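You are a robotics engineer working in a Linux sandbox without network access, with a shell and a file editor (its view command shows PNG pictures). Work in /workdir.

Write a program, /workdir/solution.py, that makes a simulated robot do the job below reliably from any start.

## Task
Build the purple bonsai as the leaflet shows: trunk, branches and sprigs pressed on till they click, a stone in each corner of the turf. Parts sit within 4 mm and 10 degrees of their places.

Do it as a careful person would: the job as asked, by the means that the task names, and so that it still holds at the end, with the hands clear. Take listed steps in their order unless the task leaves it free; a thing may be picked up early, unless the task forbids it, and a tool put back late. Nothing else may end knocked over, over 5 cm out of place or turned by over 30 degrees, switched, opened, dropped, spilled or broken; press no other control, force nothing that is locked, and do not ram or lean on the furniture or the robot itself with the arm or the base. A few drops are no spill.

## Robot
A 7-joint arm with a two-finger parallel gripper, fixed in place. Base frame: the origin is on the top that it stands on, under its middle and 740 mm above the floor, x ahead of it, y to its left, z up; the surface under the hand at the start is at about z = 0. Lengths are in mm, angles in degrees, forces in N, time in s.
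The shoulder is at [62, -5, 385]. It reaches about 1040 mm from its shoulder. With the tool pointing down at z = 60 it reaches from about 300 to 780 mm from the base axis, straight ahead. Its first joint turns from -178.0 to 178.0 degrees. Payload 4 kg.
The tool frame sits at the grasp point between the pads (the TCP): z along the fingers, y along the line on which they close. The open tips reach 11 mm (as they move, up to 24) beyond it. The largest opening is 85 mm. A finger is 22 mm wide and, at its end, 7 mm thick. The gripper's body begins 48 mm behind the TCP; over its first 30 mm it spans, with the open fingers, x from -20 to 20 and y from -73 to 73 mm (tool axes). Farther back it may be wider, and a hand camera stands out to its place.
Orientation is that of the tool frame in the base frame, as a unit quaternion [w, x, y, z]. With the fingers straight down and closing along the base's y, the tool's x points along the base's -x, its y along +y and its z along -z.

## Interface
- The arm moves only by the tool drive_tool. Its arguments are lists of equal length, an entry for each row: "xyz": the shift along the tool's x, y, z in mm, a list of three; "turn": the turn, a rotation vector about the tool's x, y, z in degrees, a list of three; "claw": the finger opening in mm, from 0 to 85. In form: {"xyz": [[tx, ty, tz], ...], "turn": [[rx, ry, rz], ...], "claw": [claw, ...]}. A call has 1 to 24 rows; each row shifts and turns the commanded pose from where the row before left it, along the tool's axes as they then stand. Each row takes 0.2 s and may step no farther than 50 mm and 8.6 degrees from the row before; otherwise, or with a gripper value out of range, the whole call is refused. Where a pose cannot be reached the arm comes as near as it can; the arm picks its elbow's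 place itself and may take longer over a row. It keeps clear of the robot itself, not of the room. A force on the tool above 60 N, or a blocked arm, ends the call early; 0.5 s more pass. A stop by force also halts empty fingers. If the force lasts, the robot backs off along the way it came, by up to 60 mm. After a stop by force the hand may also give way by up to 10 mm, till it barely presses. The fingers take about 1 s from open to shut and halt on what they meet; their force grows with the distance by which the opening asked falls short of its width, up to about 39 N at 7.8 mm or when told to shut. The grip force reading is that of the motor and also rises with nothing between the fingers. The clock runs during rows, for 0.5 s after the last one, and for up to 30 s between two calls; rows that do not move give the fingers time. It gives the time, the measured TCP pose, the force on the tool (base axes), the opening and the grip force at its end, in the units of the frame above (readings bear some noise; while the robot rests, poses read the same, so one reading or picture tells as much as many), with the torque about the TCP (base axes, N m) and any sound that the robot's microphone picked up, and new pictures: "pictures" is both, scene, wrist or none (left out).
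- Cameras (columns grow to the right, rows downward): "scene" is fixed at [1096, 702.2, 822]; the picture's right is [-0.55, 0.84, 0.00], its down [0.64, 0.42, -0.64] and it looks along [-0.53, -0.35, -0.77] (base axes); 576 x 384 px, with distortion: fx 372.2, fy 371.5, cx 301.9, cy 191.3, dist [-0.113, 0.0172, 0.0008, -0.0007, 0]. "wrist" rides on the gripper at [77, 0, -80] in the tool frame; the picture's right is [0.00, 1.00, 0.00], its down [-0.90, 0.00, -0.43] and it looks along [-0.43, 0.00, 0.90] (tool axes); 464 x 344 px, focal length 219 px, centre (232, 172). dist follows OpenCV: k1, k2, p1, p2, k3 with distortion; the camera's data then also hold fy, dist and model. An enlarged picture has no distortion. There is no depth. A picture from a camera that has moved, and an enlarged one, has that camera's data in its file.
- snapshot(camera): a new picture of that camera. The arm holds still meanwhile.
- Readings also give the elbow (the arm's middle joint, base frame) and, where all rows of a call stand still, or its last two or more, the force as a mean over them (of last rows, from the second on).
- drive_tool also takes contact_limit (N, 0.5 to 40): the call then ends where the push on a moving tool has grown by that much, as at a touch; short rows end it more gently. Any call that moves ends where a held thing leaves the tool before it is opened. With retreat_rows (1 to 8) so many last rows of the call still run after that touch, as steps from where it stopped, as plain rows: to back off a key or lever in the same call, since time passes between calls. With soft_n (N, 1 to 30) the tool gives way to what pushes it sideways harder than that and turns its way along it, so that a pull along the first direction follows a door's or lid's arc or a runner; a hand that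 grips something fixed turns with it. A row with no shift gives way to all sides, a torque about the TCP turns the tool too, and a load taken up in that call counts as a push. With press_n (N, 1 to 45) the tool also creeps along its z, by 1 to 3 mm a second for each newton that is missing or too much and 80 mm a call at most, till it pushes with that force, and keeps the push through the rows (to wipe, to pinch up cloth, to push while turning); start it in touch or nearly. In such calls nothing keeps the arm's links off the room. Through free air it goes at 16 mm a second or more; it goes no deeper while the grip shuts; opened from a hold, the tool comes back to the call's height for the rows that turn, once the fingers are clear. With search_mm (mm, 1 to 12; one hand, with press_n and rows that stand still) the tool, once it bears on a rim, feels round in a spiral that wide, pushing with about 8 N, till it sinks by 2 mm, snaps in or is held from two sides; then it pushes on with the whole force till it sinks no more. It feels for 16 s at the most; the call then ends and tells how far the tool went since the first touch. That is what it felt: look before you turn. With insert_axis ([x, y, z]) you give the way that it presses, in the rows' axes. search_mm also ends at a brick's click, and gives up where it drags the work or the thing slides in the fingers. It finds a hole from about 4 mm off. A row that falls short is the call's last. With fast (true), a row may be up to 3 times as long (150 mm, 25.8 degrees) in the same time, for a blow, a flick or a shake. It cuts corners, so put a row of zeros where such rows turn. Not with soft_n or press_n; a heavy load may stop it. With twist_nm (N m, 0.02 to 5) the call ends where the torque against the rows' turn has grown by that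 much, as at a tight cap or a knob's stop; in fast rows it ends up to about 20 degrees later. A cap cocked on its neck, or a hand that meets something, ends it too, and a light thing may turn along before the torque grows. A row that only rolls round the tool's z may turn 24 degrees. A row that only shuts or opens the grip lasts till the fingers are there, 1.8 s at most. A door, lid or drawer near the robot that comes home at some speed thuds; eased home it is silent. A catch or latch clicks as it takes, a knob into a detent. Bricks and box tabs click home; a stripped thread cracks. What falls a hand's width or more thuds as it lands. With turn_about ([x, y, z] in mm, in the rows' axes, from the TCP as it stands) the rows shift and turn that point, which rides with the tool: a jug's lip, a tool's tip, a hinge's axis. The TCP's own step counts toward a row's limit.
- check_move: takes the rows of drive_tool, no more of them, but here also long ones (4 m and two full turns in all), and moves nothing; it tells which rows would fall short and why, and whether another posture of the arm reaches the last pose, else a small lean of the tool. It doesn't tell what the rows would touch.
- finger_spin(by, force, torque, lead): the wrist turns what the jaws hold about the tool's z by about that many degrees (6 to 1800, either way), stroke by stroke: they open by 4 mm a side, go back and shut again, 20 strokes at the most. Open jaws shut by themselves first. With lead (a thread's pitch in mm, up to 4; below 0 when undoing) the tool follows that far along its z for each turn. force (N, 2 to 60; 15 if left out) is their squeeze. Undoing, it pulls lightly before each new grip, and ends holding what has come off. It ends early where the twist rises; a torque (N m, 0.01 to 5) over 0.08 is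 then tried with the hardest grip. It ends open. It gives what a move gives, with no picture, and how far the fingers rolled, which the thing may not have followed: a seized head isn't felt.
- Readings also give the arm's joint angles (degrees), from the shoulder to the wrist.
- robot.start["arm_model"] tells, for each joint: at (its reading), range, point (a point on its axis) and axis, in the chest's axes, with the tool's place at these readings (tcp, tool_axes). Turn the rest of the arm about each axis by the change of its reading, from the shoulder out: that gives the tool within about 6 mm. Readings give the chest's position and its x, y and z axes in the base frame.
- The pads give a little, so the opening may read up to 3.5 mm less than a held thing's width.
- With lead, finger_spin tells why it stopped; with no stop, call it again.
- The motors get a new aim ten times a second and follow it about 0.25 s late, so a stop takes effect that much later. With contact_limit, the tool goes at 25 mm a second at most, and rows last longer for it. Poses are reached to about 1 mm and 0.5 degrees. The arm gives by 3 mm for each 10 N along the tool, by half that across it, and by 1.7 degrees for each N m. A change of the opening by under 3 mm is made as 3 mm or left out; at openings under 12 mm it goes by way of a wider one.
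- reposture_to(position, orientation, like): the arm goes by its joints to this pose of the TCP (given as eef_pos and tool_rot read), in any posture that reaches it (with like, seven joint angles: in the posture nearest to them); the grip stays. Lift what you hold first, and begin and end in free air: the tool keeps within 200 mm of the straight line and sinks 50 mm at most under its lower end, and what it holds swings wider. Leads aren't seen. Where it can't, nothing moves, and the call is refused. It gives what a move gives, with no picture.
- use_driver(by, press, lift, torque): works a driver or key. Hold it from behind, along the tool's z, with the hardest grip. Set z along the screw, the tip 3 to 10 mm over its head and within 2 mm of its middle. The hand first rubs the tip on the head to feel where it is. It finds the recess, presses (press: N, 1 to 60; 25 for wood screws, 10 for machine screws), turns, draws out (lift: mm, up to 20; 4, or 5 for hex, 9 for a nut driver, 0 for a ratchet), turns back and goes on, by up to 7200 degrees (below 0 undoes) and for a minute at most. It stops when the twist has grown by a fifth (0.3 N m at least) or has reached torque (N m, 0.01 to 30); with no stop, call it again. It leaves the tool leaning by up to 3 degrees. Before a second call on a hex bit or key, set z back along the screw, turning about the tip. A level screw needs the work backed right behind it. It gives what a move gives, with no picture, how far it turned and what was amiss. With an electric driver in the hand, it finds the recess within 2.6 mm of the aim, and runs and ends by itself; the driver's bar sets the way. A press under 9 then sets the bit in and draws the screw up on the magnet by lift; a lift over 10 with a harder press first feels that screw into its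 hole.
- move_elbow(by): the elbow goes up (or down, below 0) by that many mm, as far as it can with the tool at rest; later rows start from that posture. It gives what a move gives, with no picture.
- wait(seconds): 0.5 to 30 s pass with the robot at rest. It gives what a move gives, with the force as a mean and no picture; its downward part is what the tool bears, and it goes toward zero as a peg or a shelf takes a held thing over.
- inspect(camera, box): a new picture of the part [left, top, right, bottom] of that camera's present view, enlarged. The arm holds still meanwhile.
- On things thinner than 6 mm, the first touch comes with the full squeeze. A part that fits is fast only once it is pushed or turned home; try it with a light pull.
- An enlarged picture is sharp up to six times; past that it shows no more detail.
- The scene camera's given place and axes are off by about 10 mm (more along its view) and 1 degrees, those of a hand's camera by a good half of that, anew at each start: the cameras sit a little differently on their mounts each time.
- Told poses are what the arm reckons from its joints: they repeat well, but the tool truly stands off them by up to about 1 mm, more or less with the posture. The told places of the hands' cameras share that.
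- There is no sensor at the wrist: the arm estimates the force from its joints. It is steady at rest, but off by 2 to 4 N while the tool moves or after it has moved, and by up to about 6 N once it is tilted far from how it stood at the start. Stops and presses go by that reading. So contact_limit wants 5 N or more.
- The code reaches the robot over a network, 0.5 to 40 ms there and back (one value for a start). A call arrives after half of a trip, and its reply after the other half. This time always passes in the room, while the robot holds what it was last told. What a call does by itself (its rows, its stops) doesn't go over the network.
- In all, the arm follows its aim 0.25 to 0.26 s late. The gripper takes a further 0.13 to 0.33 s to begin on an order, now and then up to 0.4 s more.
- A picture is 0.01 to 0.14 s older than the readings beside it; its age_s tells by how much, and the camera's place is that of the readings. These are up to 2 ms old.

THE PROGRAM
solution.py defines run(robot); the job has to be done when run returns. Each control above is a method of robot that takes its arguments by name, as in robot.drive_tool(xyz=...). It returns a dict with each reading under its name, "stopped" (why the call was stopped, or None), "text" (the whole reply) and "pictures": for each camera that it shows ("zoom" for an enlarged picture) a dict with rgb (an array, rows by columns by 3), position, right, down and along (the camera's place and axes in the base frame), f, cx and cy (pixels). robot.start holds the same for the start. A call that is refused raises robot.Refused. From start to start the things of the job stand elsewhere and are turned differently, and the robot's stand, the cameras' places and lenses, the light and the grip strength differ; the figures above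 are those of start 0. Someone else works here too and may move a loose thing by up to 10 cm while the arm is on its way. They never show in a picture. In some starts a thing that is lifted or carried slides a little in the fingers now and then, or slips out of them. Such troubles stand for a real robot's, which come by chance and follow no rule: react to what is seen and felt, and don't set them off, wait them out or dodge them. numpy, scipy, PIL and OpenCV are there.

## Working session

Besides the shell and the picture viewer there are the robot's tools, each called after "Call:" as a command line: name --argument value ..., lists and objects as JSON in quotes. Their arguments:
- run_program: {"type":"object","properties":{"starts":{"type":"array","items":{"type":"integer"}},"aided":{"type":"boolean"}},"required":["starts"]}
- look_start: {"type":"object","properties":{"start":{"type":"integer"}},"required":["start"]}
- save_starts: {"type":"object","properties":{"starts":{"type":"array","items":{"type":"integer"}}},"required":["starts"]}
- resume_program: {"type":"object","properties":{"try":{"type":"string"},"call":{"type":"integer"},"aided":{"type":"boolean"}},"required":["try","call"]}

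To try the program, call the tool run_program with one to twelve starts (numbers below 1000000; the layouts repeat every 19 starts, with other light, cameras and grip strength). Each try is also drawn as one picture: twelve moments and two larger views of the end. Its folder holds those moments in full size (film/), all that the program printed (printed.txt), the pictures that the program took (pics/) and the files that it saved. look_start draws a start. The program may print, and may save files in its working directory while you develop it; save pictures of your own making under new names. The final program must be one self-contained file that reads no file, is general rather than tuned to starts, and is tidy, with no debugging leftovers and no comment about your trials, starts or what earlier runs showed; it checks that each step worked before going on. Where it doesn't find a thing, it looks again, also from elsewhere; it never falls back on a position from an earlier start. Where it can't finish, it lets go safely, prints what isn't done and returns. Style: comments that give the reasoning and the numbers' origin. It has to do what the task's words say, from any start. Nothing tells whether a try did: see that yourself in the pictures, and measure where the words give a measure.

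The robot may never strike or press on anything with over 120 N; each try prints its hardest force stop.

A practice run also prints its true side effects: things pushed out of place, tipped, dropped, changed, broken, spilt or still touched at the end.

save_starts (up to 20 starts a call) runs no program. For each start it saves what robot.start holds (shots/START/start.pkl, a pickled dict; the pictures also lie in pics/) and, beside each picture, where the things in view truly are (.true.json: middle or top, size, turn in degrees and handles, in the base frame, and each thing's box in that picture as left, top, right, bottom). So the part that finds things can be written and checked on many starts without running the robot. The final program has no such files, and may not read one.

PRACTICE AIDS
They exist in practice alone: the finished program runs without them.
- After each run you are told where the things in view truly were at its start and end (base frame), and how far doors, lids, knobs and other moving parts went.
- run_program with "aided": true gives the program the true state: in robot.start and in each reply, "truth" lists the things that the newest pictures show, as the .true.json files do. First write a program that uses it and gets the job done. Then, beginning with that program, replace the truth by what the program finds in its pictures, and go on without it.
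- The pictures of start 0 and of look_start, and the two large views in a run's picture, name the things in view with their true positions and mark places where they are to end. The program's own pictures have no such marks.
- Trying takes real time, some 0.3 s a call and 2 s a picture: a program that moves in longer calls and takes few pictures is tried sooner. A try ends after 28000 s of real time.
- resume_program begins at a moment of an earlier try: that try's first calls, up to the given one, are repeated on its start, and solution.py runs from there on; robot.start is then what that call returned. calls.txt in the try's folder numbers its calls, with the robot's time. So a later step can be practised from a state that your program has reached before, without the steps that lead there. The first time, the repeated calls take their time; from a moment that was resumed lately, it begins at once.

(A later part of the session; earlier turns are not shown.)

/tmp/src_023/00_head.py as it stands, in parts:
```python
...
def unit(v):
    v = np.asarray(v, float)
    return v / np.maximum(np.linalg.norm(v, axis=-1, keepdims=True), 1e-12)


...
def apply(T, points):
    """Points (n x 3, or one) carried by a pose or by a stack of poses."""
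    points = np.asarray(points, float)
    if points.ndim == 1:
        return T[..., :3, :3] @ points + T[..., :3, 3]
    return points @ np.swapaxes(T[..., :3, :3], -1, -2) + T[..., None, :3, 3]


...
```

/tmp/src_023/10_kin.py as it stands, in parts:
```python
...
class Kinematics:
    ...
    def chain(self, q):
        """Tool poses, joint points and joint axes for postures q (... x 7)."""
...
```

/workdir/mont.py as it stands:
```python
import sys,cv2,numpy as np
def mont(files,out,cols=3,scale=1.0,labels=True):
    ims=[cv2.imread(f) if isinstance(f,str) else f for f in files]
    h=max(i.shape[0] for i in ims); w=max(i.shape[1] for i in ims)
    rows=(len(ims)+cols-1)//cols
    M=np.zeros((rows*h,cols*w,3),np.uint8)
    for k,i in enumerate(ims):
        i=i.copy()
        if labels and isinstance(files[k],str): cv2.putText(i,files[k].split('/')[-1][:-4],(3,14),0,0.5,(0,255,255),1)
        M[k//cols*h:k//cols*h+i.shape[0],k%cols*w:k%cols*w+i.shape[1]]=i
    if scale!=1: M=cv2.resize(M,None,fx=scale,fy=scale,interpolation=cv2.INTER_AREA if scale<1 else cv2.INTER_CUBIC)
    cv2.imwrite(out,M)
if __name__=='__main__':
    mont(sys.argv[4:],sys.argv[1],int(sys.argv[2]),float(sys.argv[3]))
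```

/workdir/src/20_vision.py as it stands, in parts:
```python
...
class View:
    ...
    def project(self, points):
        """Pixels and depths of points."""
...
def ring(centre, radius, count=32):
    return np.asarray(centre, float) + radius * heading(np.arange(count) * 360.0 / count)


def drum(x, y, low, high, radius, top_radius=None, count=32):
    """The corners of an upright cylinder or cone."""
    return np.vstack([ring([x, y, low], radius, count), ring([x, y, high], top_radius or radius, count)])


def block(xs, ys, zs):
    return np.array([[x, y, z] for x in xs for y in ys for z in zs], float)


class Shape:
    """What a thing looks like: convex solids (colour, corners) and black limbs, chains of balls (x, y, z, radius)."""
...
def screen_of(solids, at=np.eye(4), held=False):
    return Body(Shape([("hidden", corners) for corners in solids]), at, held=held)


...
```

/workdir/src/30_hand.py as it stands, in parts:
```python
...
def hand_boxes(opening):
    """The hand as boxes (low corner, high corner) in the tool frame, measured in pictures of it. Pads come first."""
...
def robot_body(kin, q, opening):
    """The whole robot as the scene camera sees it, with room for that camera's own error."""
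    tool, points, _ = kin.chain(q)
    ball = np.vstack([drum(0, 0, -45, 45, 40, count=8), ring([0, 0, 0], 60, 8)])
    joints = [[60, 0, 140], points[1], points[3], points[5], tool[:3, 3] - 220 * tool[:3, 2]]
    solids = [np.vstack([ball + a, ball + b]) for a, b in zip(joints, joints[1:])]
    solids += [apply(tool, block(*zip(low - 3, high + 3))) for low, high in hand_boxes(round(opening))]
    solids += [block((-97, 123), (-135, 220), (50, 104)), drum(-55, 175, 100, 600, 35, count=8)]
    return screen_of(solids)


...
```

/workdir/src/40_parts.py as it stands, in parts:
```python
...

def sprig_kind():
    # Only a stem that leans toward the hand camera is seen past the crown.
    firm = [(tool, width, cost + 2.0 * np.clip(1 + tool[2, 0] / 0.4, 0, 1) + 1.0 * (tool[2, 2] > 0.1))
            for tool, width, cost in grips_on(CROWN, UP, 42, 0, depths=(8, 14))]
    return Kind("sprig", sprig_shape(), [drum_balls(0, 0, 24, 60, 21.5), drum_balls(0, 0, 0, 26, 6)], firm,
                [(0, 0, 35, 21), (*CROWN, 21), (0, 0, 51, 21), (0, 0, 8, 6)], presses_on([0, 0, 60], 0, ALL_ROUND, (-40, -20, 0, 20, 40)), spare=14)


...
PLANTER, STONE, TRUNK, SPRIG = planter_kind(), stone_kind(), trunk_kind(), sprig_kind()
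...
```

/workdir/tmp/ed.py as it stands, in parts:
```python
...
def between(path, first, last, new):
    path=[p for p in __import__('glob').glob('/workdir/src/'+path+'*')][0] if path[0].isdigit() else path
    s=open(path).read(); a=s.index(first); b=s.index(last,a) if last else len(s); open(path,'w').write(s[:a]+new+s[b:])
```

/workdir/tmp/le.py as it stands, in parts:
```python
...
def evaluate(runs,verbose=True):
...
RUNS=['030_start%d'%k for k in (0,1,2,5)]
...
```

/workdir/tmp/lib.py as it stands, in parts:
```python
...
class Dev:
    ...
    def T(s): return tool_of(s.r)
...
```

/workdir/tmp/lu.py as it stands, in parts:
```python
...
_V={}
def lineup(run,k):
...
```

View /workdir/tmp/a.png

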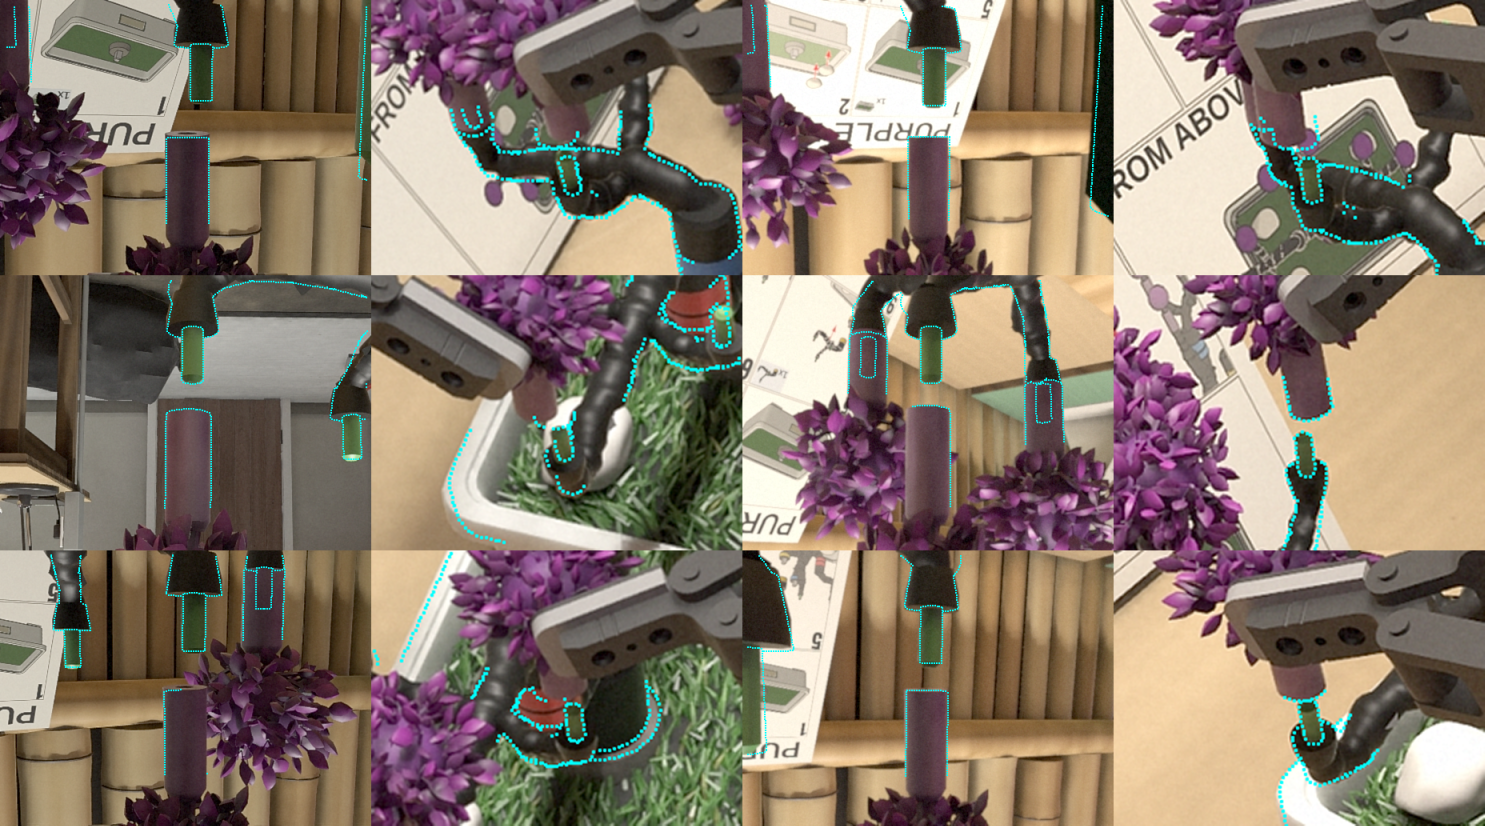

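```bash
cd /workdir && cat > tmp/le2.py <<'E'
from le import *
import dev,lu
G=dev.__dict__
def variant(crown,margin):
    def sprig_shape(squeeze=1.0):
        c = np.vstack([ring([0, 0, z], radius, 16) for z, radius in crown])
        return Shape([("lilac", drum(0, 0, 0, 24, 5.9) * [1, squeeze, 1]), ("hidden", c)])
    def robot_body(kin, q, opening):
        tool, points, _ = kin.chain(q)
        ball = np.vstack([drum(0, 0, -45, 45, 40, count=8), ring([0, 0, 0], 60, 8)])
        joints = [[60, 0, 140], points[1], points[3], points[5], tool[:3, 3] - 220 * tool[:3, 2]]
        solids = [np.vstack([ball + a, ball + b]) for a, b in zip(joints, joints[1:])]
        solids += [apply(tool, block(*zip(low - margin, high + margin))) for low, high in hand_boxes(round(opening))]
        solids += [block((-97, 123), (-135, 220), (50, 104)), drum(-55, 175, 100, 600, 35, count=8)]
        return screen_of(solids)
    G['sprig_shape']=lu.sprig_shape=sprig_shape; G['robot_body']=robot_body; SPRIG.shape=sprig_shape(); lu._V.clear()
if __name__=='__main__':
    for crown,margin in [(((21, 12), (28, 22), (43, 26), (58, 21), (65, 9)),0),(((22, 9), (30, 18), (43, 22), (56, 18), (62, 9)),0),(((22, 8), (32, 15), (43, 18), (54, 15), (60, 8)),0),(((22, 8), (32, 15), (43, 18), (54, 15), (60, 8)),-1.5)]:
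        variant(crown,margin); print(crown,margin); evaluate(RUNS,False)
    evaluate(RUNS)
E
python tmp/le2.py
```

```text
((21, 12), (28, 22), (43, 26), (58, 21), (65, 9)) 0
mean [ 0.52 -0.15  0.9 ] rms [1.91 0.82 1.93] >1.5: 10 >3: 6 37
((22, 9), (30, 18), (43, 22), (56, 18), (62, 9)) 0
mean [ 0.41 -0.12  0.75] rms [1.84 0.72 1.81] >1.5: 9 >3: 5 37
((22, 8), (32, 15), (43, 18), (54, 15), (60, 8)) 0
mean [ 0.46 -0.06  0.71] rms [1.72 0.55 1.86] >1.5: 9 >3: 5 37
((22, 8), (32, 15), (43, 18), (54, 15), (60, 8)) -1.5
mean [ 0.46 -0.06  0.72] rms [1.74 0.55 1.87] >1.5: 9 >3: 5 37
start0 123 1 forked [-0.5 -0.1 -0.1] [71 23] [84 40] losz -0.58 ang 107 w44 dh -2.1 [ 1.8  1.4 -0.3]
start0 137 2 forked [-0.3  0.1  0.3] [76 15] [47 35] losz -0.00 ang 75 w42 dh 0.6 [-0.   1.7  0.7]
start0 164 3 forked [ 0.5 -0.7 -0.2] [45 24] [77 51] losz -0.25 ang 93 w32 dh -2.5 [ 0.7 -0.2  0.3]
start0 172 1 trunk [ 1.8  0.3 -1. ] [77 11] [68 58] losz -0.20 ang 108 w33 dh -0.9 [-1.  -0.3  1.2]
start0 183 1 long [-1.3 -0.2  1.1] [76 13] [82 43] losz -0.01 ang 75 w42 dh -0.5 [0.4 0.3 1.9]
start0 191 2 long [ 1.1 -0.1  1.3] [51 11] [78 45] losz 0.10 ang 84 w32 dh -3.5 [-0.5  1.4  1.2]
start0 203 3 long [-0.1 -0.1 -0.8] [63 18] [45 42] losz -0.61 ang 30 w32 dh 0.2 [-0.4 -0.8  0.2]
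start0 211 1 short [ 1.1 -0.   0.7] [24 23] [46 49] losz 0.38 ang 123 w31 dh 0.9 [-0.1 -0.8 -0.5]
start0 219 2 short [-0.8 -0.   0.6] [80 22] [24 32] losz -0.21 ang 67 w43 dh -3.1 [ 0.8 -0.1  0.4]
start1 136 1 forked [ 0.9  0.1 -1.5] [73 10] [62 58] losz -0.42 ang 82 w33 dh -1.1 [ 1.1  2.7 -0.7]
start1 144 2 forked [ 3.3 -0.1  2.2] [72 12] [50 26] losz 0.04 ang 92 w32 dh -3.5 [ 1.9  2.6 -0.3]
start1 169 3 forked [ 0.3 -0.   0.9] [ 5 19] [69 43] losz -0.16 ang 99 w33 dh -3.1 [ 1.   2.6 -0.4]
start1 183 1 trunk [ 0.4 -0.1  0.6] [60 16] [58 29] losz 0.39 ang 121 w32 dh -2.2 [ 1.9  1.  -1.3]
start1 196 1 long [ 5.3 -0.3 -1.9] [78  8] [95 19] losz -0.22 ang 98 w33 dh -1.7 [-1.1 -0.8  0.6]
start1 204 2 long [ 2.9 -0.1  1.4] [53  6] [64 30] losz 0.09 ang 97 w32 dh -1.6 [-0.6  3.7 -0.4]
start1 212 3 long [-1.2  0.4  1.4] [65  0] [ 0 33] losz -0.56 ang 45 w33 dh 1.2 [-0.1 -0.5  0. ]
start1 222 1 short [-0.1  0.1 -0. ] [78 14] [79 49] losz -0.40 ang 81 w44 dh -2.8 [1.6 0.4 0.4]
start1 236 2 short [-0.4 -0.3  0.5] [79 10] [45 35] losz -0.39 ang 82 w44 dh -2.9 [0.9 1.4 0.6]
start1 244 3 short [-0.2  1.1  1.4] [42 21] [0 3] losz -0.36 ang 100 w44 dh -1.0 [ 2.1  0.2 -0.1]
start2 126 1 forked [0.5 1.  3.9] [57 18] [72 29] losz -0.61 ang 35 w32 dh 0.4 [-1.8  0.7 -0.2]
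start2 136 2 forked [ 4.1  0.3 -0.5] [72  0] [47  0] losz 0.02 ang 43 w33 dh 1.0 [-2.4  1.4  0.5]
start2 144 3 forked [ 2.2  0.3 -1. ] [43  0] [70  0] losz 0.35 ang 64 w32 dh 1.0 [-1.8 -0.6  0. ]
start2 152 1 trunk [1.1 0.2 0.1] [60  0] [73  0] losz 0.37 ang 61 w32 dh -1.2 [-3.1 -0.   0.1]
start2 160 1 long [-2.   0.2  2.1] [72  0] [41  0] losz -0.02 ang 43 w31 dh 1.5 [-2.  -2.   1.2]
start2 168 2 long [0.6 0.6 4.3] [66  9] [102  44] losz -0.40 ang 108 w31 dh 2.4 [-1.7  2.9  0.8]
start2 182 3 long [-3.1 -1.7  5. ] [67 13] [ 7 43] losz -0.64 ang 39 w44 dh -1.7 [-1.4  0.4 -0. ]
start2 199 3 long [-3.5 -1.6  4. ] [67 15] [ 5 45] losz -0.64 ang 39 w44 dh -1.8 [-1.3 -0.5  0.1]
start5 120 1 forked [ 0.8  0.2 -0.8] [73 20] [51 50] losz -0.23 ang 83 w32 dh -1.6 [ 0.4  0.8 -0.6]
start5 128 2 forked [ 0.5  0.6 -0.3] [ 0 16] [ 0 44] losz -0.24 ang 120 w42 dh -0.7 [ 0.   0.6 -0. ]
start5 136 3 forked [ 0.4 -0.6  4. ] [41 20] [70 51] losz 0.35 ang 109 w32 dh -0.0 [ 0.3  0.7 -0.2]
start5 146 1 trunk [ 0.6 -0.   1.4] [77 11] [64 61] losz 0.04 ang 96 w44 dh -1.2 [-0.   1.4 -0.4]
start5 154 1 long [ 0.6 -0.3 -1.1] [66 22] [99 50] losz -0.42 ang 104 w32 dh 1.3 [-0.6  0.4  0.4]
start5 162 2 long [-0.3  0.1 -1.9] [69 20] [24 33] losz -0.43 ang 95 w32 dh 2.7 [0.8 1.5 0.4]
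start5 174 3 long [ 0.7 -0.3 -1. ] [62 21] [59 30] losz -0.63 ang 80 w33 dh -1.0 [ 0.1 -0.3  0.1]
start5 182 1 short [ 1.  -0.7  0.5] [48 16] [43 69] losz 0.32 ang 114 w32 dh -1.5 [-0.2  0.5 -0.4]
start5 190 2 short [ 0.  -0.1  0.5] [77 17] [81 35] losz -0.43 ang 88 w43 dh -1.2 [-0.4  0.5  0.2]
start5 211 3 short [ 0.1 -0.3  0.5] [70 21] [60 62] losz -0.44 ang 88 w44 dh -1.2 [0.  0.4 0.3]
mean [ 0.46 -0.06  0.72] rms [1.74 0.55 1.87] >1.5: 9 >3: 5 37
```

```bash
cd /workdir && cat > tmp/lx.py <<'E'
from le import *
ims=[]
for run,k in [('030_start1',144),('030_start1',204),('030_start2',136),('030_start2',160),('030_start0',191),('030_start1',183),('030_start0',211),('030_start5',146)]:
    job,step,L,views=lineup(run,k); v=views[0]; T=v.tool@job.held.pose
    u=v.project(T[:3,3])[0].round().astype(int)
    c=v.rgb[u[1]-30:u[1]+30,u[0]-50:u[0]+50]
    ims.append(cv2.resize((255*(c[...,::-1]/255)**0.7).astype(np.uint8),None,fx=3.5,fy=3.5,interpolation=cv2.INTER_CUBIC))
    p=v.rgb[u[1]-20:u[1]+12:2,u[0]+15:u[0]+19].mean(1)+8
    print(k,((p[:,0]+p[:,2])/2/p[:,1]).round(2),p[:,1].round())
cv2.imwrite('tmp/a.png',np.vstack([np.hstack(ims[:4]),np.hstack(ims[4:])]))
E
python tmp/lx.py
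```

```text
144 [1.   0.99 1.   1.   1.   1.   1.04 1.04 1.03 1.22 1.54 1.48 1.47 1.47 1.47 1.49] [56. 56. 56. 54. 51. 48. 96. 96. 94. 36. 24. 25. 25. 26. 26. 25.]
204 [1.47 1.43 1.38 1.51 2.53 1.9  1.79 2.53 1.66 1.08 1.04 1.1  1.5  1.55 1.52 1.48] [42. 44. 47. 37. 13. 20. 24. 15. 32. 80. 79. 69. 26. 27. 28. 29.]
136 [0.98 0.99 0.98 0.98 0.99 0.98 0.98 0.98 1.02 1.01 1.07 1.46 1.51 1.45 1.44 1.45] [ 76.  77.  78.  78.  77.  77.  75.  73.  97. 138.  84.  28.  31.  31.  32.  32.]
160 [0.97 0.97 0.98 0.98 0.98 0.97 0.99 0.98 1.   1.03 1.1  1.41 1.43 1.43 1.46 1.48] [ 97.  97.  97.  97.  97.  97.  97.  97. 104. 147.  95.  46.  48.  48.  48.  46.]
191 [1.48 1.34 1.12 1.21 1.86 1.72 1.81 1.67 1.2  1.09 1.11 1.11 1.27 1.48 1.42 1.46] [38. 40. 62. 39. 19. 21. 20. 21. 51. 94. 94. 96. 64. 41. 44. 44.]
183 [0.94 0.94 0.94 0.94 0.95 0.98 1.1  1.15 1.16 1.18 1.18 1.16 1.15 1.18 1.18 1.18] [146. 146. 145. 145. 147. 116.  60.  62.  59.  56.  54.  56.  54.  52.  52.  50.]
211 [2.02 1.63 1.28 1.18 1.19 1.19 1.18 1.22 1.21 1.22 1.18 1.21 1.33 1.41 1.39 1.35] [20. 37. 62. 77. 76. 76. 78. 68. 68. 68. 74. 69. 50. 41. 42. 45.]
146 [0.94 0.95 0.95 0.96 0.95 0.94 0.94 0.99 1.05 1.14 1.29 1.31 1.31 1.33 1.28 1.34] [ 98. 106. 110. 117. 122. 125. 129. 121.  84.  51.  34.  33.  34.  33.  34.  31.]
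```

View /workdir/tmp/a.png

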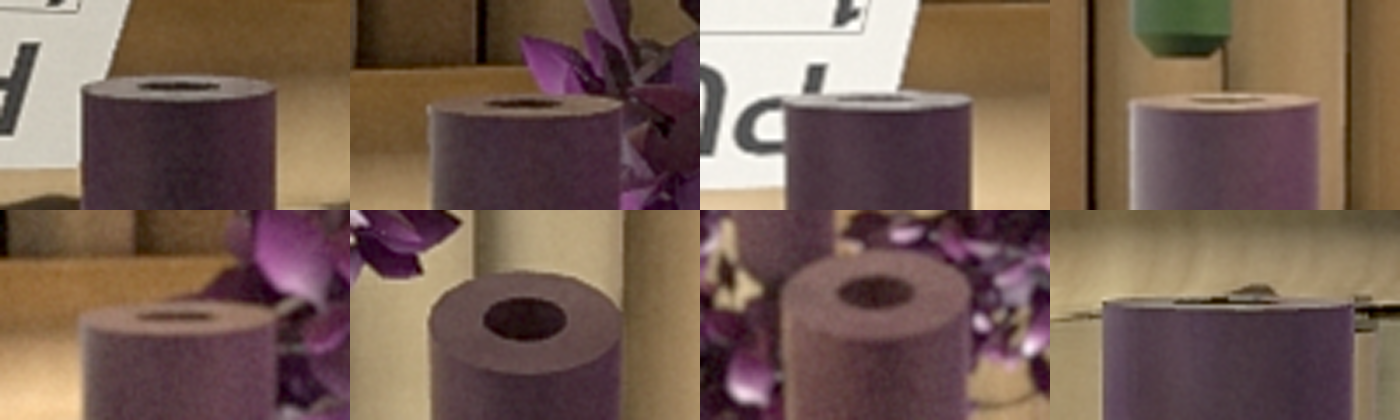

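```bash
cd /workdir && cat tmp/ed.py && cat > tmp/e1.py <<'E'
from ed import *
between('40','def sprig_shape(','def sprig_kind','''class SprigShape(Shape):
    """The smooth stem is what can be measured; the ragged crown only hides it. A grip flattens the stem too (along y)."""

    def __init__(self, squeeze=1.0, crown=((21, 12), (28, 22), (43, 26), (58, 21), (65, 9))):
        super().__init__([("lilac", drum(0, 0, 0, 24, 5.9) * [1, squeeze, 1]),
                          ("hidden", np.vstack([ring([0, 0, z], radius, 16) for z, radius in crown]))])

    def pieces(self, eye):
        """Seen at under 17 degrees, the stem's end mirrors what is behind it. Then only the near side is lilac."""
        (colour, stem), crown = self.solids
        if not 0 < -unit(eye)[2] < 0.3:
            return self.solids
        lines = stem.reshape(2, -1, 3).swapaxes(0, 1)
        staves = np.concatenate([lines, np.roll(lines, -1, 0)], 1)
        near = np.cross(staves[:, 2] - staves[:, 0], eye - staves[:, 0])[:, 2] < 0
        return [(colour, stave) for stave in staves[near]] + [crown]


def sprig_shape(squeeze=1.0):
    return SprigShape(squeeze, ((22, 9), (30, 17), (43, 20), (56, 17), (61, 9)))


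''')
E
cd tmp && python e1.py; cd ..; sed -n '/^class SprigShape/,/^def sprig_kind/p' src/40_parts.py | tail -8
```

```text
def sub(path, old, new, count=1):
    path=[p for p in __import__('glob').glob('/workdir/src/'+path+'*')][0] if path[0].isdigit() else path
    s=open(path).read(); assert s.count(old)>=1, (path, old); assert count==0 or s.count(old)==1,(path,'twice',old); open(path,'w').write(s.replace(old,new))
def between(path, first, last, new):
    path=[p for p in __import__('glob').glob('/workdir/src/'+path+'*')][0] if path[0].isdigit() else path
    s=open(path).read(); a=s.index(first); b=s.index(last,a) if last else len(s); open(path,'w').write(s[:a]+new+s[b:])
        return [(colour, stave) for stave in staves[near]] + [crown]


def sprig_shape(squeeze=1.0):
    return SprigShape(squeeze, ((22, 9), (30, 17), (43, 20), (56, 17), (61, 9)))


def sprig_kind():
```

```bash
cd /workdir && sed -i 's/low - 3, high + 3/low - 0.5, high + 0.5/' src/30_hand.py && python tmp/le.py | awk '{print}' | cut -c6- | grep -v "^5 \|^0 2[01]"
```

```text
0 123 1 forked [-0.5 -0.2 -0. ] [70 23] [83 41] losz -0.58 ang 107 w44 dh -2.2 [ 1.9  1.4 -0.3]
0 137 2 forked [-0.   0.5  0.4] [130  11] [47 33] losz -0.00 ang 75 w42 dh 0.5 [-0.   1.7  0.7]
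0 164 3 forked [ 0.3 -0.7 -0.2] [45 23] [77 49] losz -0.25 ang 93 w32 dh -2.6 [ 0.7 -0.2  0.3]
0 172 1 trunk [ 1.6  0.3 -0.9] [77  8] [68 55] losz -0.20 ang 108 w33 dh -1.0 [-0.9 -0.3  1.2]
0 183 1 long [0.3 0.2 1.7] [132   9] [80 40] losz -0.01 ang 76 w42 dh -0.9 [0.2 0.6 1.8]
0 191 2 long [ 1.7 -0.4 -0. ] [68  9] [78 42] losz 0.09 ang 83 w32 dh -3.6 [-0.3  1.3  1.1]
1 136 1 forked [ 0.8  0.1 -1.6] [72 10] [63 50] losz -0.42 ang 82 w33 dh -1.1 [ 1.   2.7 -0.6]
1 144 2 forked [ 3.7 -0.2  1.1] [141   4] [53 22] losz 0.04 ang 92 w32 dh -3.2 [ 1.8  2.7 -0.3]
1 169 3 forked [ 0.7 -0.   0.5] [ 1 18] [70 45] losz -0.16 ang 98 w33 dh -3.3 [ 0.9  2.6 -0.4]
1 183 1 trunk [ 0.5 -0.1  0.5] [58 14] [60 33] losz 0.39 ang 121 w32 dh -2.2 [ 1.7  1.1 -1.2]
1 196 1 long [ 5.6 -0.3 -2.1] [76  9] [95 17] losz -0.22 ang 98 w33 dh -1.2 [-1.1 -0.9  0.6]
1 204 2 long [ 4.3 -0.2  0.7] [83  6] [65 30] losz 0.08 ang 96 w32 dh -1.7 [-0.7  3.9 -0.4]
1 212 3 long [-1.1  0.3  1.4] [63  0] [ 0 18] losz -0.56 ang 45 w33 dh 1.2 [ 0.  -0.3  0. ]
1 222 1 short [-0.2  0.1 -0. ] [76 13] [82 50] losz -0.40 ang 81 w44 dh -2.8 [1.6 0.4 0.4]
1 236 2 short [-0.4 -0.3  0.5] [79  9] [47 34] losz -0.39 ang 82 w44 dh -2.9 [0.9 1.3 0.6]
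1 244 3 short [-0.   1.   1.9] [40 20] [0 0] losz -0.35 ang 100 w44 dh -0.6 [ 2.1  0.6 -0.3]
2 126 1 forked [0.4 1.  3.9] [56 18] [72 28] losz -0.61 ang 35 w32 dh 0.4 [-1.8  0.7 -0.2]
2 136 2 forked [ 4.1 -0.8 -0.2] [118   0] [47  0] losz 0.02 ang 43 w33 dh 0.4 [-2.3  1.2  0.5]
2 144 3 forked [2.1 0.  0. ] [36  0] [70  0] losz 0.36 ang 65 w32 dh -0.6 [-1.8 -0.6  0. ]
2 152 1 trunk [1.1 0.2 0.1] [58  0] [73  0] losz 0.37 ang 61 w32 dh -1.2 [-3.1 -0.   0.1]
2 160 1 long [-0.8  0.6  3.4] [137   0] [39  0] losz -0.02 ang 43 w31 dh -1.7 [-2.2 -1.6  0.9]
2 168 2 long [0.2 0.6 4.2] [65  9] [101  41] losz -0.40 ang 108 w31 dh 2.5 [-1.7  2.9  0.8]
2 182 3 long [-4.4 -2.5  4. ] [64 19] [ 3 45] losz -0.64 ang 39 w44 dh -0.5 [-0.7 -1.4  0.2]
2 199 3 long [-3.9 -2.7  4.2] [65 19] [ 2 45] losz -0.64 ang 39 w44 dh -2.1 [-0.2 -1.3  0.2]
[ 0.62 -0.15  0.7 ] rms [1.95 0.74 1.82] >1.5: 10 >3: 6 37
```

```bash
cd /workdir && ls && wc -l src/*
```

```text
__pycache__
build.sh
dev.py
exp
lg.sh
ln.sh
mont.py
pics
prep.py
runs
shots
solution.py
src
start0
tmp
tr.sh
   100 src/00_head.py
    25 src/05_dev.py
    93 src/10_kin.py
   342 src/20_vision.py
    68 src/30_hand.py
    52 src/39_limbs.py
   285 src/40_parts.py
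   189 src/50_plan.py
   141 src/60_arm.py
   104 src/70_find.py
   267 src/72_find_parts.py
   239 src/80_bench.py
   334 src/85_hold.py
   268 src/90_job.py
  2507 total
```

```bash
cd /workdir && cat src/90_job.py
```

```text
# ---------------------------------------------------------------- building

FAULTS = (Trouble, ValueError, IndexError)  # the latter two come from fits that find nothing to go by
PATIENCE = 30  # how many mishaps are put right before the job is given up
# Where to try a part that bears on its peg's end: along the hand camera's line of sight, in which it judges
# worst, and across it. A pin finds its socket from about 1.4 mm off.
HOPS = [(0, 0), (2, 0), (-2, 0), (0, 1.8), (0, -1.8), (4, 0), (-4, 0)]


class Job(Handler):
    mishaps = 0

    def line_up(self, step, place):
        """Brings the held part 8 mm over its peg and measures both: the hand camera sees finely across its line of
        sight, the scene camera makes up for the rest. Returns the tool pose at which the part is home."""
        arm, held, height = self.arm, self.held, step.depth + 8
        arm.glide(shifted(self.planter.pose @ place @ inv(held.pose), height * UP), 8)
        DEV["tag"] = "lineup"  # DEV
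        radius = {SPRIG: 30, STONE: 70}.get(step.kind, 60)
        views = [arm.look(apply(self.planter.pose @ place, [0, 0, height]), radius, camera) for camera in ("wrist", "scene")]
        before = held.pose  # DEV
        save("lineup%d" % views[0].number, dict(held=held.pose, pivot=held.pivot, planter=self.planter.pose, place=place, step=step.name, built=[(s.name, s.measured) for s in self.built], opening=arm.opening, truth=DEV.get("truth")))  # DEV
        target = self.measure_mates(place, views, radius)
        log("line up: held", (held.pose - before)[:3, 3], rotvec(held.pose[:3, :3] @ before[:3, :3].T), "match %.2f" % held.match, held.seen_in, "target", ((target.pose - self.planter.pose) @ place)[:3, 3], "match %.2f" % target.match, target.seen_in, "pic", views[0].number); note_truth(held, arm.tool)  # DEV
        return (target.pose if target.match > 0.3 else self.planter.pose) @ place @ inv(held.pose)

    def measure_mates(self, place, views, radius):
        """Fits the held part and the tree: first as a whole, then only round the place, as each joint has some play."""
        held, scene = self.held, views[1]
        target = self.assembly((2, 2, 0.7, 0.2, 0.2, 0.7), place[:3, 3])
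        fit([target], [view.behind([held]) for view in views[:1]], (5, 3, 2, 1.2))
        registered = scene.behind([held])
        registered.play = 2 * SCENE_PLAY
        fit([Body(target.shape, target.pose)], [registered], (6, 4, 2.5, 1.5, 1))
        scene.pose, scene.play = registered.fitted, SCENE_PLAY / 2
        target.play, target.focus = 0.6 * target.play, radius
        held.play = hold_play(held.kind)
        fit([held, target], views, (6, 5, 4, 3, 2, 1.2, 0.8, 0.6))
        return target

    def push(self, force):
        """Pushes straight down."""
        arm = self.arm
        arm.drive([arm.aim] * 4, press_n=force, insert_axis=(-arm.aim[2, :3]).tolist())

    def enter(self, step, home):
        """Lowers the held part over its peg, and tells whether it has gone on. While it bears on the peg's end, it is
        lifted and tried a little aside: feeling round would drag the planter or tip the part in the fingers."""
        arm = self.arm
        ahead = unit((apply(home, self.held.pose[:3, 3]) - apply(home, arm.mount[:3, 3])) * [1, 1, 0])
        heights = np.r_[step.depth + np.arange(2, -4, -1), np.arange(step.depth - 5, -6, -2)]
        for along, across in HOPS:
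            at = shifted(home, along * ahead + across * np.cross(UP, ahead))
            arm.aim = arm.tool
            arm.glide(shifted(at, (step.depth + 3.5) * UP), 3)
            arm.drive([shifted(at, height * UP) for height in heights], contact_limit=6)
            log("touch at", (arm.tool - home)[:3, 3])  # DEV
            if (arm.tool - home)[2, 3] > step.depth / 3 and self.held is not None and arm.opening > 2.5:
                self.push(7)  # it may only have met the socket's chamfer
                log("pushed to", (arm.tool - home)[:3, 3])  # DEV
            if not self.holding():
                raise Trouble(f"the {step.kind.name} has slipped out of the fingers")
            if (arm.tool - home)[2, 3] < step.depth / 2:
                return (arm.tool - home)[2, 3] > -4  # what sinks past its place has missed
            arm.drive([shifted(arm.aim, 5 * UP)] * 2)
        return False

    def press(self, forces, clicks, travel):
        """Presses harder and harder till a new click is heard, or till the fingers have gone so far that they
        must be sliding, and takes the load off again."""
        arm, floor = self.arm, self.arm.tool[2, 3] - travel
        for force in forces:
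            if arm.clicks == clicks and arm.tool[2, 3] > floor:
                self.push(force)
                log("pressed", force, "%.1f" % (arm.tool[2, 3] - floor - travel))  # DEV
        arm.ease()

    def sits(self, step):
        """Whether the held part, which has not clicked, is on its peg. The hand sinks just as far if a branch tips in
        the fingers, or if a sprig slides down beside its pin and leaves the green bare."""
        DEV["tag"] = "sits"  # DEV
        arm, held, seat = self.arm, self.held, self.planter.pose @ step.seat
        if step.kind is SPRIG:
            pin = apply(seat, np.outer((5, 7, 9), UP))
            shown = [arm.look(pin[1], 30, camera).probe("green", pin, 2.5).mean() for camera in ("wrist", "scene")]
            log("pin shows", shown)  # DEV
            return max(shown) < 0.2
        found = find_in_hand(held, arm.look(apply(arm.tool, held.middle), held.kind.reach + 12), arm.opening)
        log("sits", found, "%.1f %.1f" % gap(arm.tool @ held.pose, seat))  # DEV
        return not found or np.all(np.less(gap(arm.tool @ held.pose, seat), (step.depth - 3, 12)))

    def put(self, step):
        """Carries the held part to its place, leaves it there and, if the grip allows, presses it home."""
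        arm, held = self.arm, self.held
        self.watch_planter()
        for _ in range(2):  # a part that has slid in the fingers on the way wants another pose of the hand
            before = held.pose
            goal = self.bring(self.planter.pose @ step.seat @ step.ways, 2 * step.ways[:, 2, 3], step.kind is not STONE)
            self.measure_held()
            if np.all(np.less(gap(before, held.pose), (4, 6))):
                break
        clicks, place = arm.clicks, inv(self.planter.pose) @ goal
        for _ in range(3):
            home = self.line_up(step, place)
            if step.kind is STONE:
                arm.aim = arm.tool
                arm.line(shifted(home, -0.8 * UP), 2, contact_limit=10)  # let go in the air, it spins
                log("stone left at", (arm.tool - home)[:3, 3], place[2, 3] - TURF)  # DEV
                break
            entered = self.enter(step, home)
            if entered and off_axis(inv(held.pose)) < 16.5:  # as by the trunk's stem; from farther out a press would tilt it
                self.press((9, 13, 17, 22, 28), clicks, 3.5)
            step.fast = arm.clicks > clicks
            if step.fast or entered and self.sits(step):
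                break
            arm.line(shifted(arm.aim, (home[2, 3] + step.depth + 14 - arm.aim[2, 3]) * UP), 4)
            self.measure_held()
        else:
            raise Trouble(f"the {step.name} does not go on")
        self.built.append(step)
        self.let_go()

    def press_from_above(self, step):
        """The pads slide on a smooth part from about 20 N on. Fingertips that stand on it need no friction."""
        arm, presses, clicks = self.arm, step.kind.presses, self.arm.clicks
        width, obstacles = presses["width"][0], self.obstacles()
        opening = width + 8 * (width > 0)
        tools = shifted(self.planter.pose @ step.seat @ presses["tool"], 5 * UP)
        cost, q = rate_grips(self.kin, obstacles, tools, np.full(len(tools), opening), 0, arm.joints, 0)
        cost += presses["cost"]
        log("presses", np.sort(cost)[:4], np.argmin(cost))  # DEV
        arm.grip(opening)
        for k in np.argsort(cost)[:6]:
            if np.isfinite(cost[k]) and self.travel(q[k], tools[k] @ pose([0, 0, -BACK_OFF]), obstacles):
                break
        else:
            raise Trouble(f"the {step.name} cannot be reached from above")
        arm.glide(tools[k] @ pose([0, 0, -15]), 12)
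        arm.line(tools[k], 3, contact_limit=10)
        arm.grip(0)
        self.press((8, 14, 20, 27, 35, 45), clicks, 12)
        step.fast = arm.clicks > clicks
        arm.grip(opening)
        arm.line(tools[k], 4)
        arm.line(tools[k] @ pose([0, 0, -BACK_OFF]), 12)

    def check(self, step):
        """Measures a part against the planter: a stone to see that it is in its place, a trunk or a branch because
        its turn matters for the parts that go on it. What is not there counts as loose again."""
        DEV["tag"] = "after"  # DEV
        kind, views = step.kind, []
        middle = apply(self.planter.pose @ step.seat, kind.middle)
        for count in range(4):
            self.vantage(middle, 250, views, (88, 70, 55) if kind is not SPRIG else (55, 42, 30), steep=kind is STONE and not views)
            views.append(self.arm.look(middle, kind.reach + 55))
            if count:
                part = Part(kind, self.planter.pose @ step.seat, (3, 3, 0.3, 0.5, 0.5, 8) if kind is STONE else (0.6, 0.6, 0.6, 0.7, 0.7, 2))
                self.built.remove(step)
                part.pivot, base = np.zeros(3), self.assembly((2, 2, 0.3, 0.05, 0.05, 1))
                self.built.append(step)
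                fit([part, base], views, (6, 4, 3, 2, 1.2, 0.8, 0.6))
                seen = inv(base.pose) @ part.pose
                log("check", (seen - step.seat)[:3, 3], rotvec(seen[:3, :3] @ step.seat[:3, :3].T), "match %.2f %.2f" % (part.match, base.match), "base", (base.pose - self.planter.pose)[:3, 3]); note_truth(part)  # DEV
                if base.match < 0.3:
                    self.follow_planter(views)
                elif part.match > 0.35:
                    break
        # Of the 4 mm and 10 degrees that are allowed, a little is kept for the error of measuring.
        if part.match > 0.2 and np.all(np.less(gap(seen, step.seat), (3.2, 6.5))):
            step.measured = step.seat if kind is STONE else seen
        elif kind is STONE or not step.fast:
            self.built.remove(step)
            self.loose.append(part)
            raise Trouble(f"the {step.name} is not in its place")

    def review(self):
        """Looks over the whole tree: a falling part may have moved a stone, or the hand may have brushed a sprig off."""
        DEV["tag"] = "review"  # DEV
        views = self.look_round(apply(self.planter.pose, [0, 0, 200]), 330, 170, 3, (55, 42, 30))
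        self.follow_planter(views)
        for step, part in list(zip(self.built, self.tree())):
            if step.kind is SPRIG:
                log("review", step.name, "%.2f" % presence(part, views))  # DEV
            if step.kind is STONE or step.kind is SPRIG and presence(part, views) < 0.3:
                self.attempt(self.check, step, tries=1)

    def fit_on(self, step):
        """Does what is left to do of a step."""
        if step not in self.built:
            if self.stale or len(self.loose) + len(self.built) < min(self.counted, PART_COUNT):
                self.survey()
            self.fetch(step)
            dump(self, "held%d" % len(self.built))  # DEV
            self.put(step)
        if not step.fast:
            dump(self, "set%d" % len(self.built))  # DEV
            self.press_from_above(step)
        if step.kind is not SPRIG or not step.fast:
            self.check(step)
        if not step.fast:
            raise Trouble(f"the {step.name} does not click")

    def attempt(self, action, *arguments, tries=6):
        """Tries an action till it works, putting right what goes wrong in between."""
        for _ in range(tries):
            try:
                self.recover()
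                return action(*arguments)
            except FAULTS as trouble:
                log("TROUBLE", trouble); isinstance(trouble, Trouble) or log(traceback.format_exc())  # DEV
                self.surveyed and dump(self, "trouble%d" % self.mishaps)  # DEV
                self.mishaps += 1
                if self.mishaps >= PATIENCE:
                    raise

    def left(self, steps):
        return [step for step in steps if not (step in self.built and step.fast)]

    def build(self, steps):
        """A step that will not work is tried again in the next round, when the table is clearer."""
        if RESUME: self.attempt = lambda *a, f=self.attempt, **k: delattr(self, "attempt")  # DEV
        self.attempt(lambda: self.survey(self.calibrate()), tries=3)
        if not self.counted:
            raise Trouble("the parts are not to be found")
        dump(self, "bench")  # DEV
        for _ in range(3):
            for step in self.left(steps):
                if steps.index(step) > STOP: return  # DEV
                if steps.index(step) in SKIP: continue  # DEV
                if step.mate is None or not self.left([step.mate]):
                    log("=====", step.name)  # DEV
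                    self.attempt(self.fit_on, step)
                    dump(self, "done%d" % steps.index(step))  # DEV
            self.attempt(self.review, tries=2)
            if SKIP: return  # DEV
            if not self.left(steps):
                return

    def leave(self):
        """Empties the hand and takes it well away from the tree."""
        try:
            if self.holding():
                self.lay_down()
            self.held = None
            self.vantage(apply(self.planter.pose, [0, 0, 150]), 400)
        except FAULTS:
            if self.holding():  # set it down right here
                self.arm.line(shifted(self.arm.aim, -self.arm.aim[2, 3] * UP), contact_limit=5)
                self.let_go()


def run(robot):
    DEV["robot"] = robot; DEV["start"] = robot.start  # DEV
    if RESUME: robot = Resumed(robot)  # DEV
    steps, job = leaflet_steps(), Job(robot)
    if RESUME: job = load(robot.real, RESUME, steps)  # DEV
    HOOK(job, steps)  # DEV
    try:
        job.build(steps)
    except FAULTS as trouble:
        print("Stopped:", trouble)
    except Exception as e: print(repr(e)); log(traceback.format_exc())  # DEV
    save("views", DEV["views"])  # DEV
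    if job.surveyed:
        job.leave()
    left = [step.name for step in job.left(steps)]
    print(len(left), "left,", job.mishaps, "mishaps"); return  # DEV
    print("Not done: " + ", ".join(left) if left else "The bonsai is built.")
```

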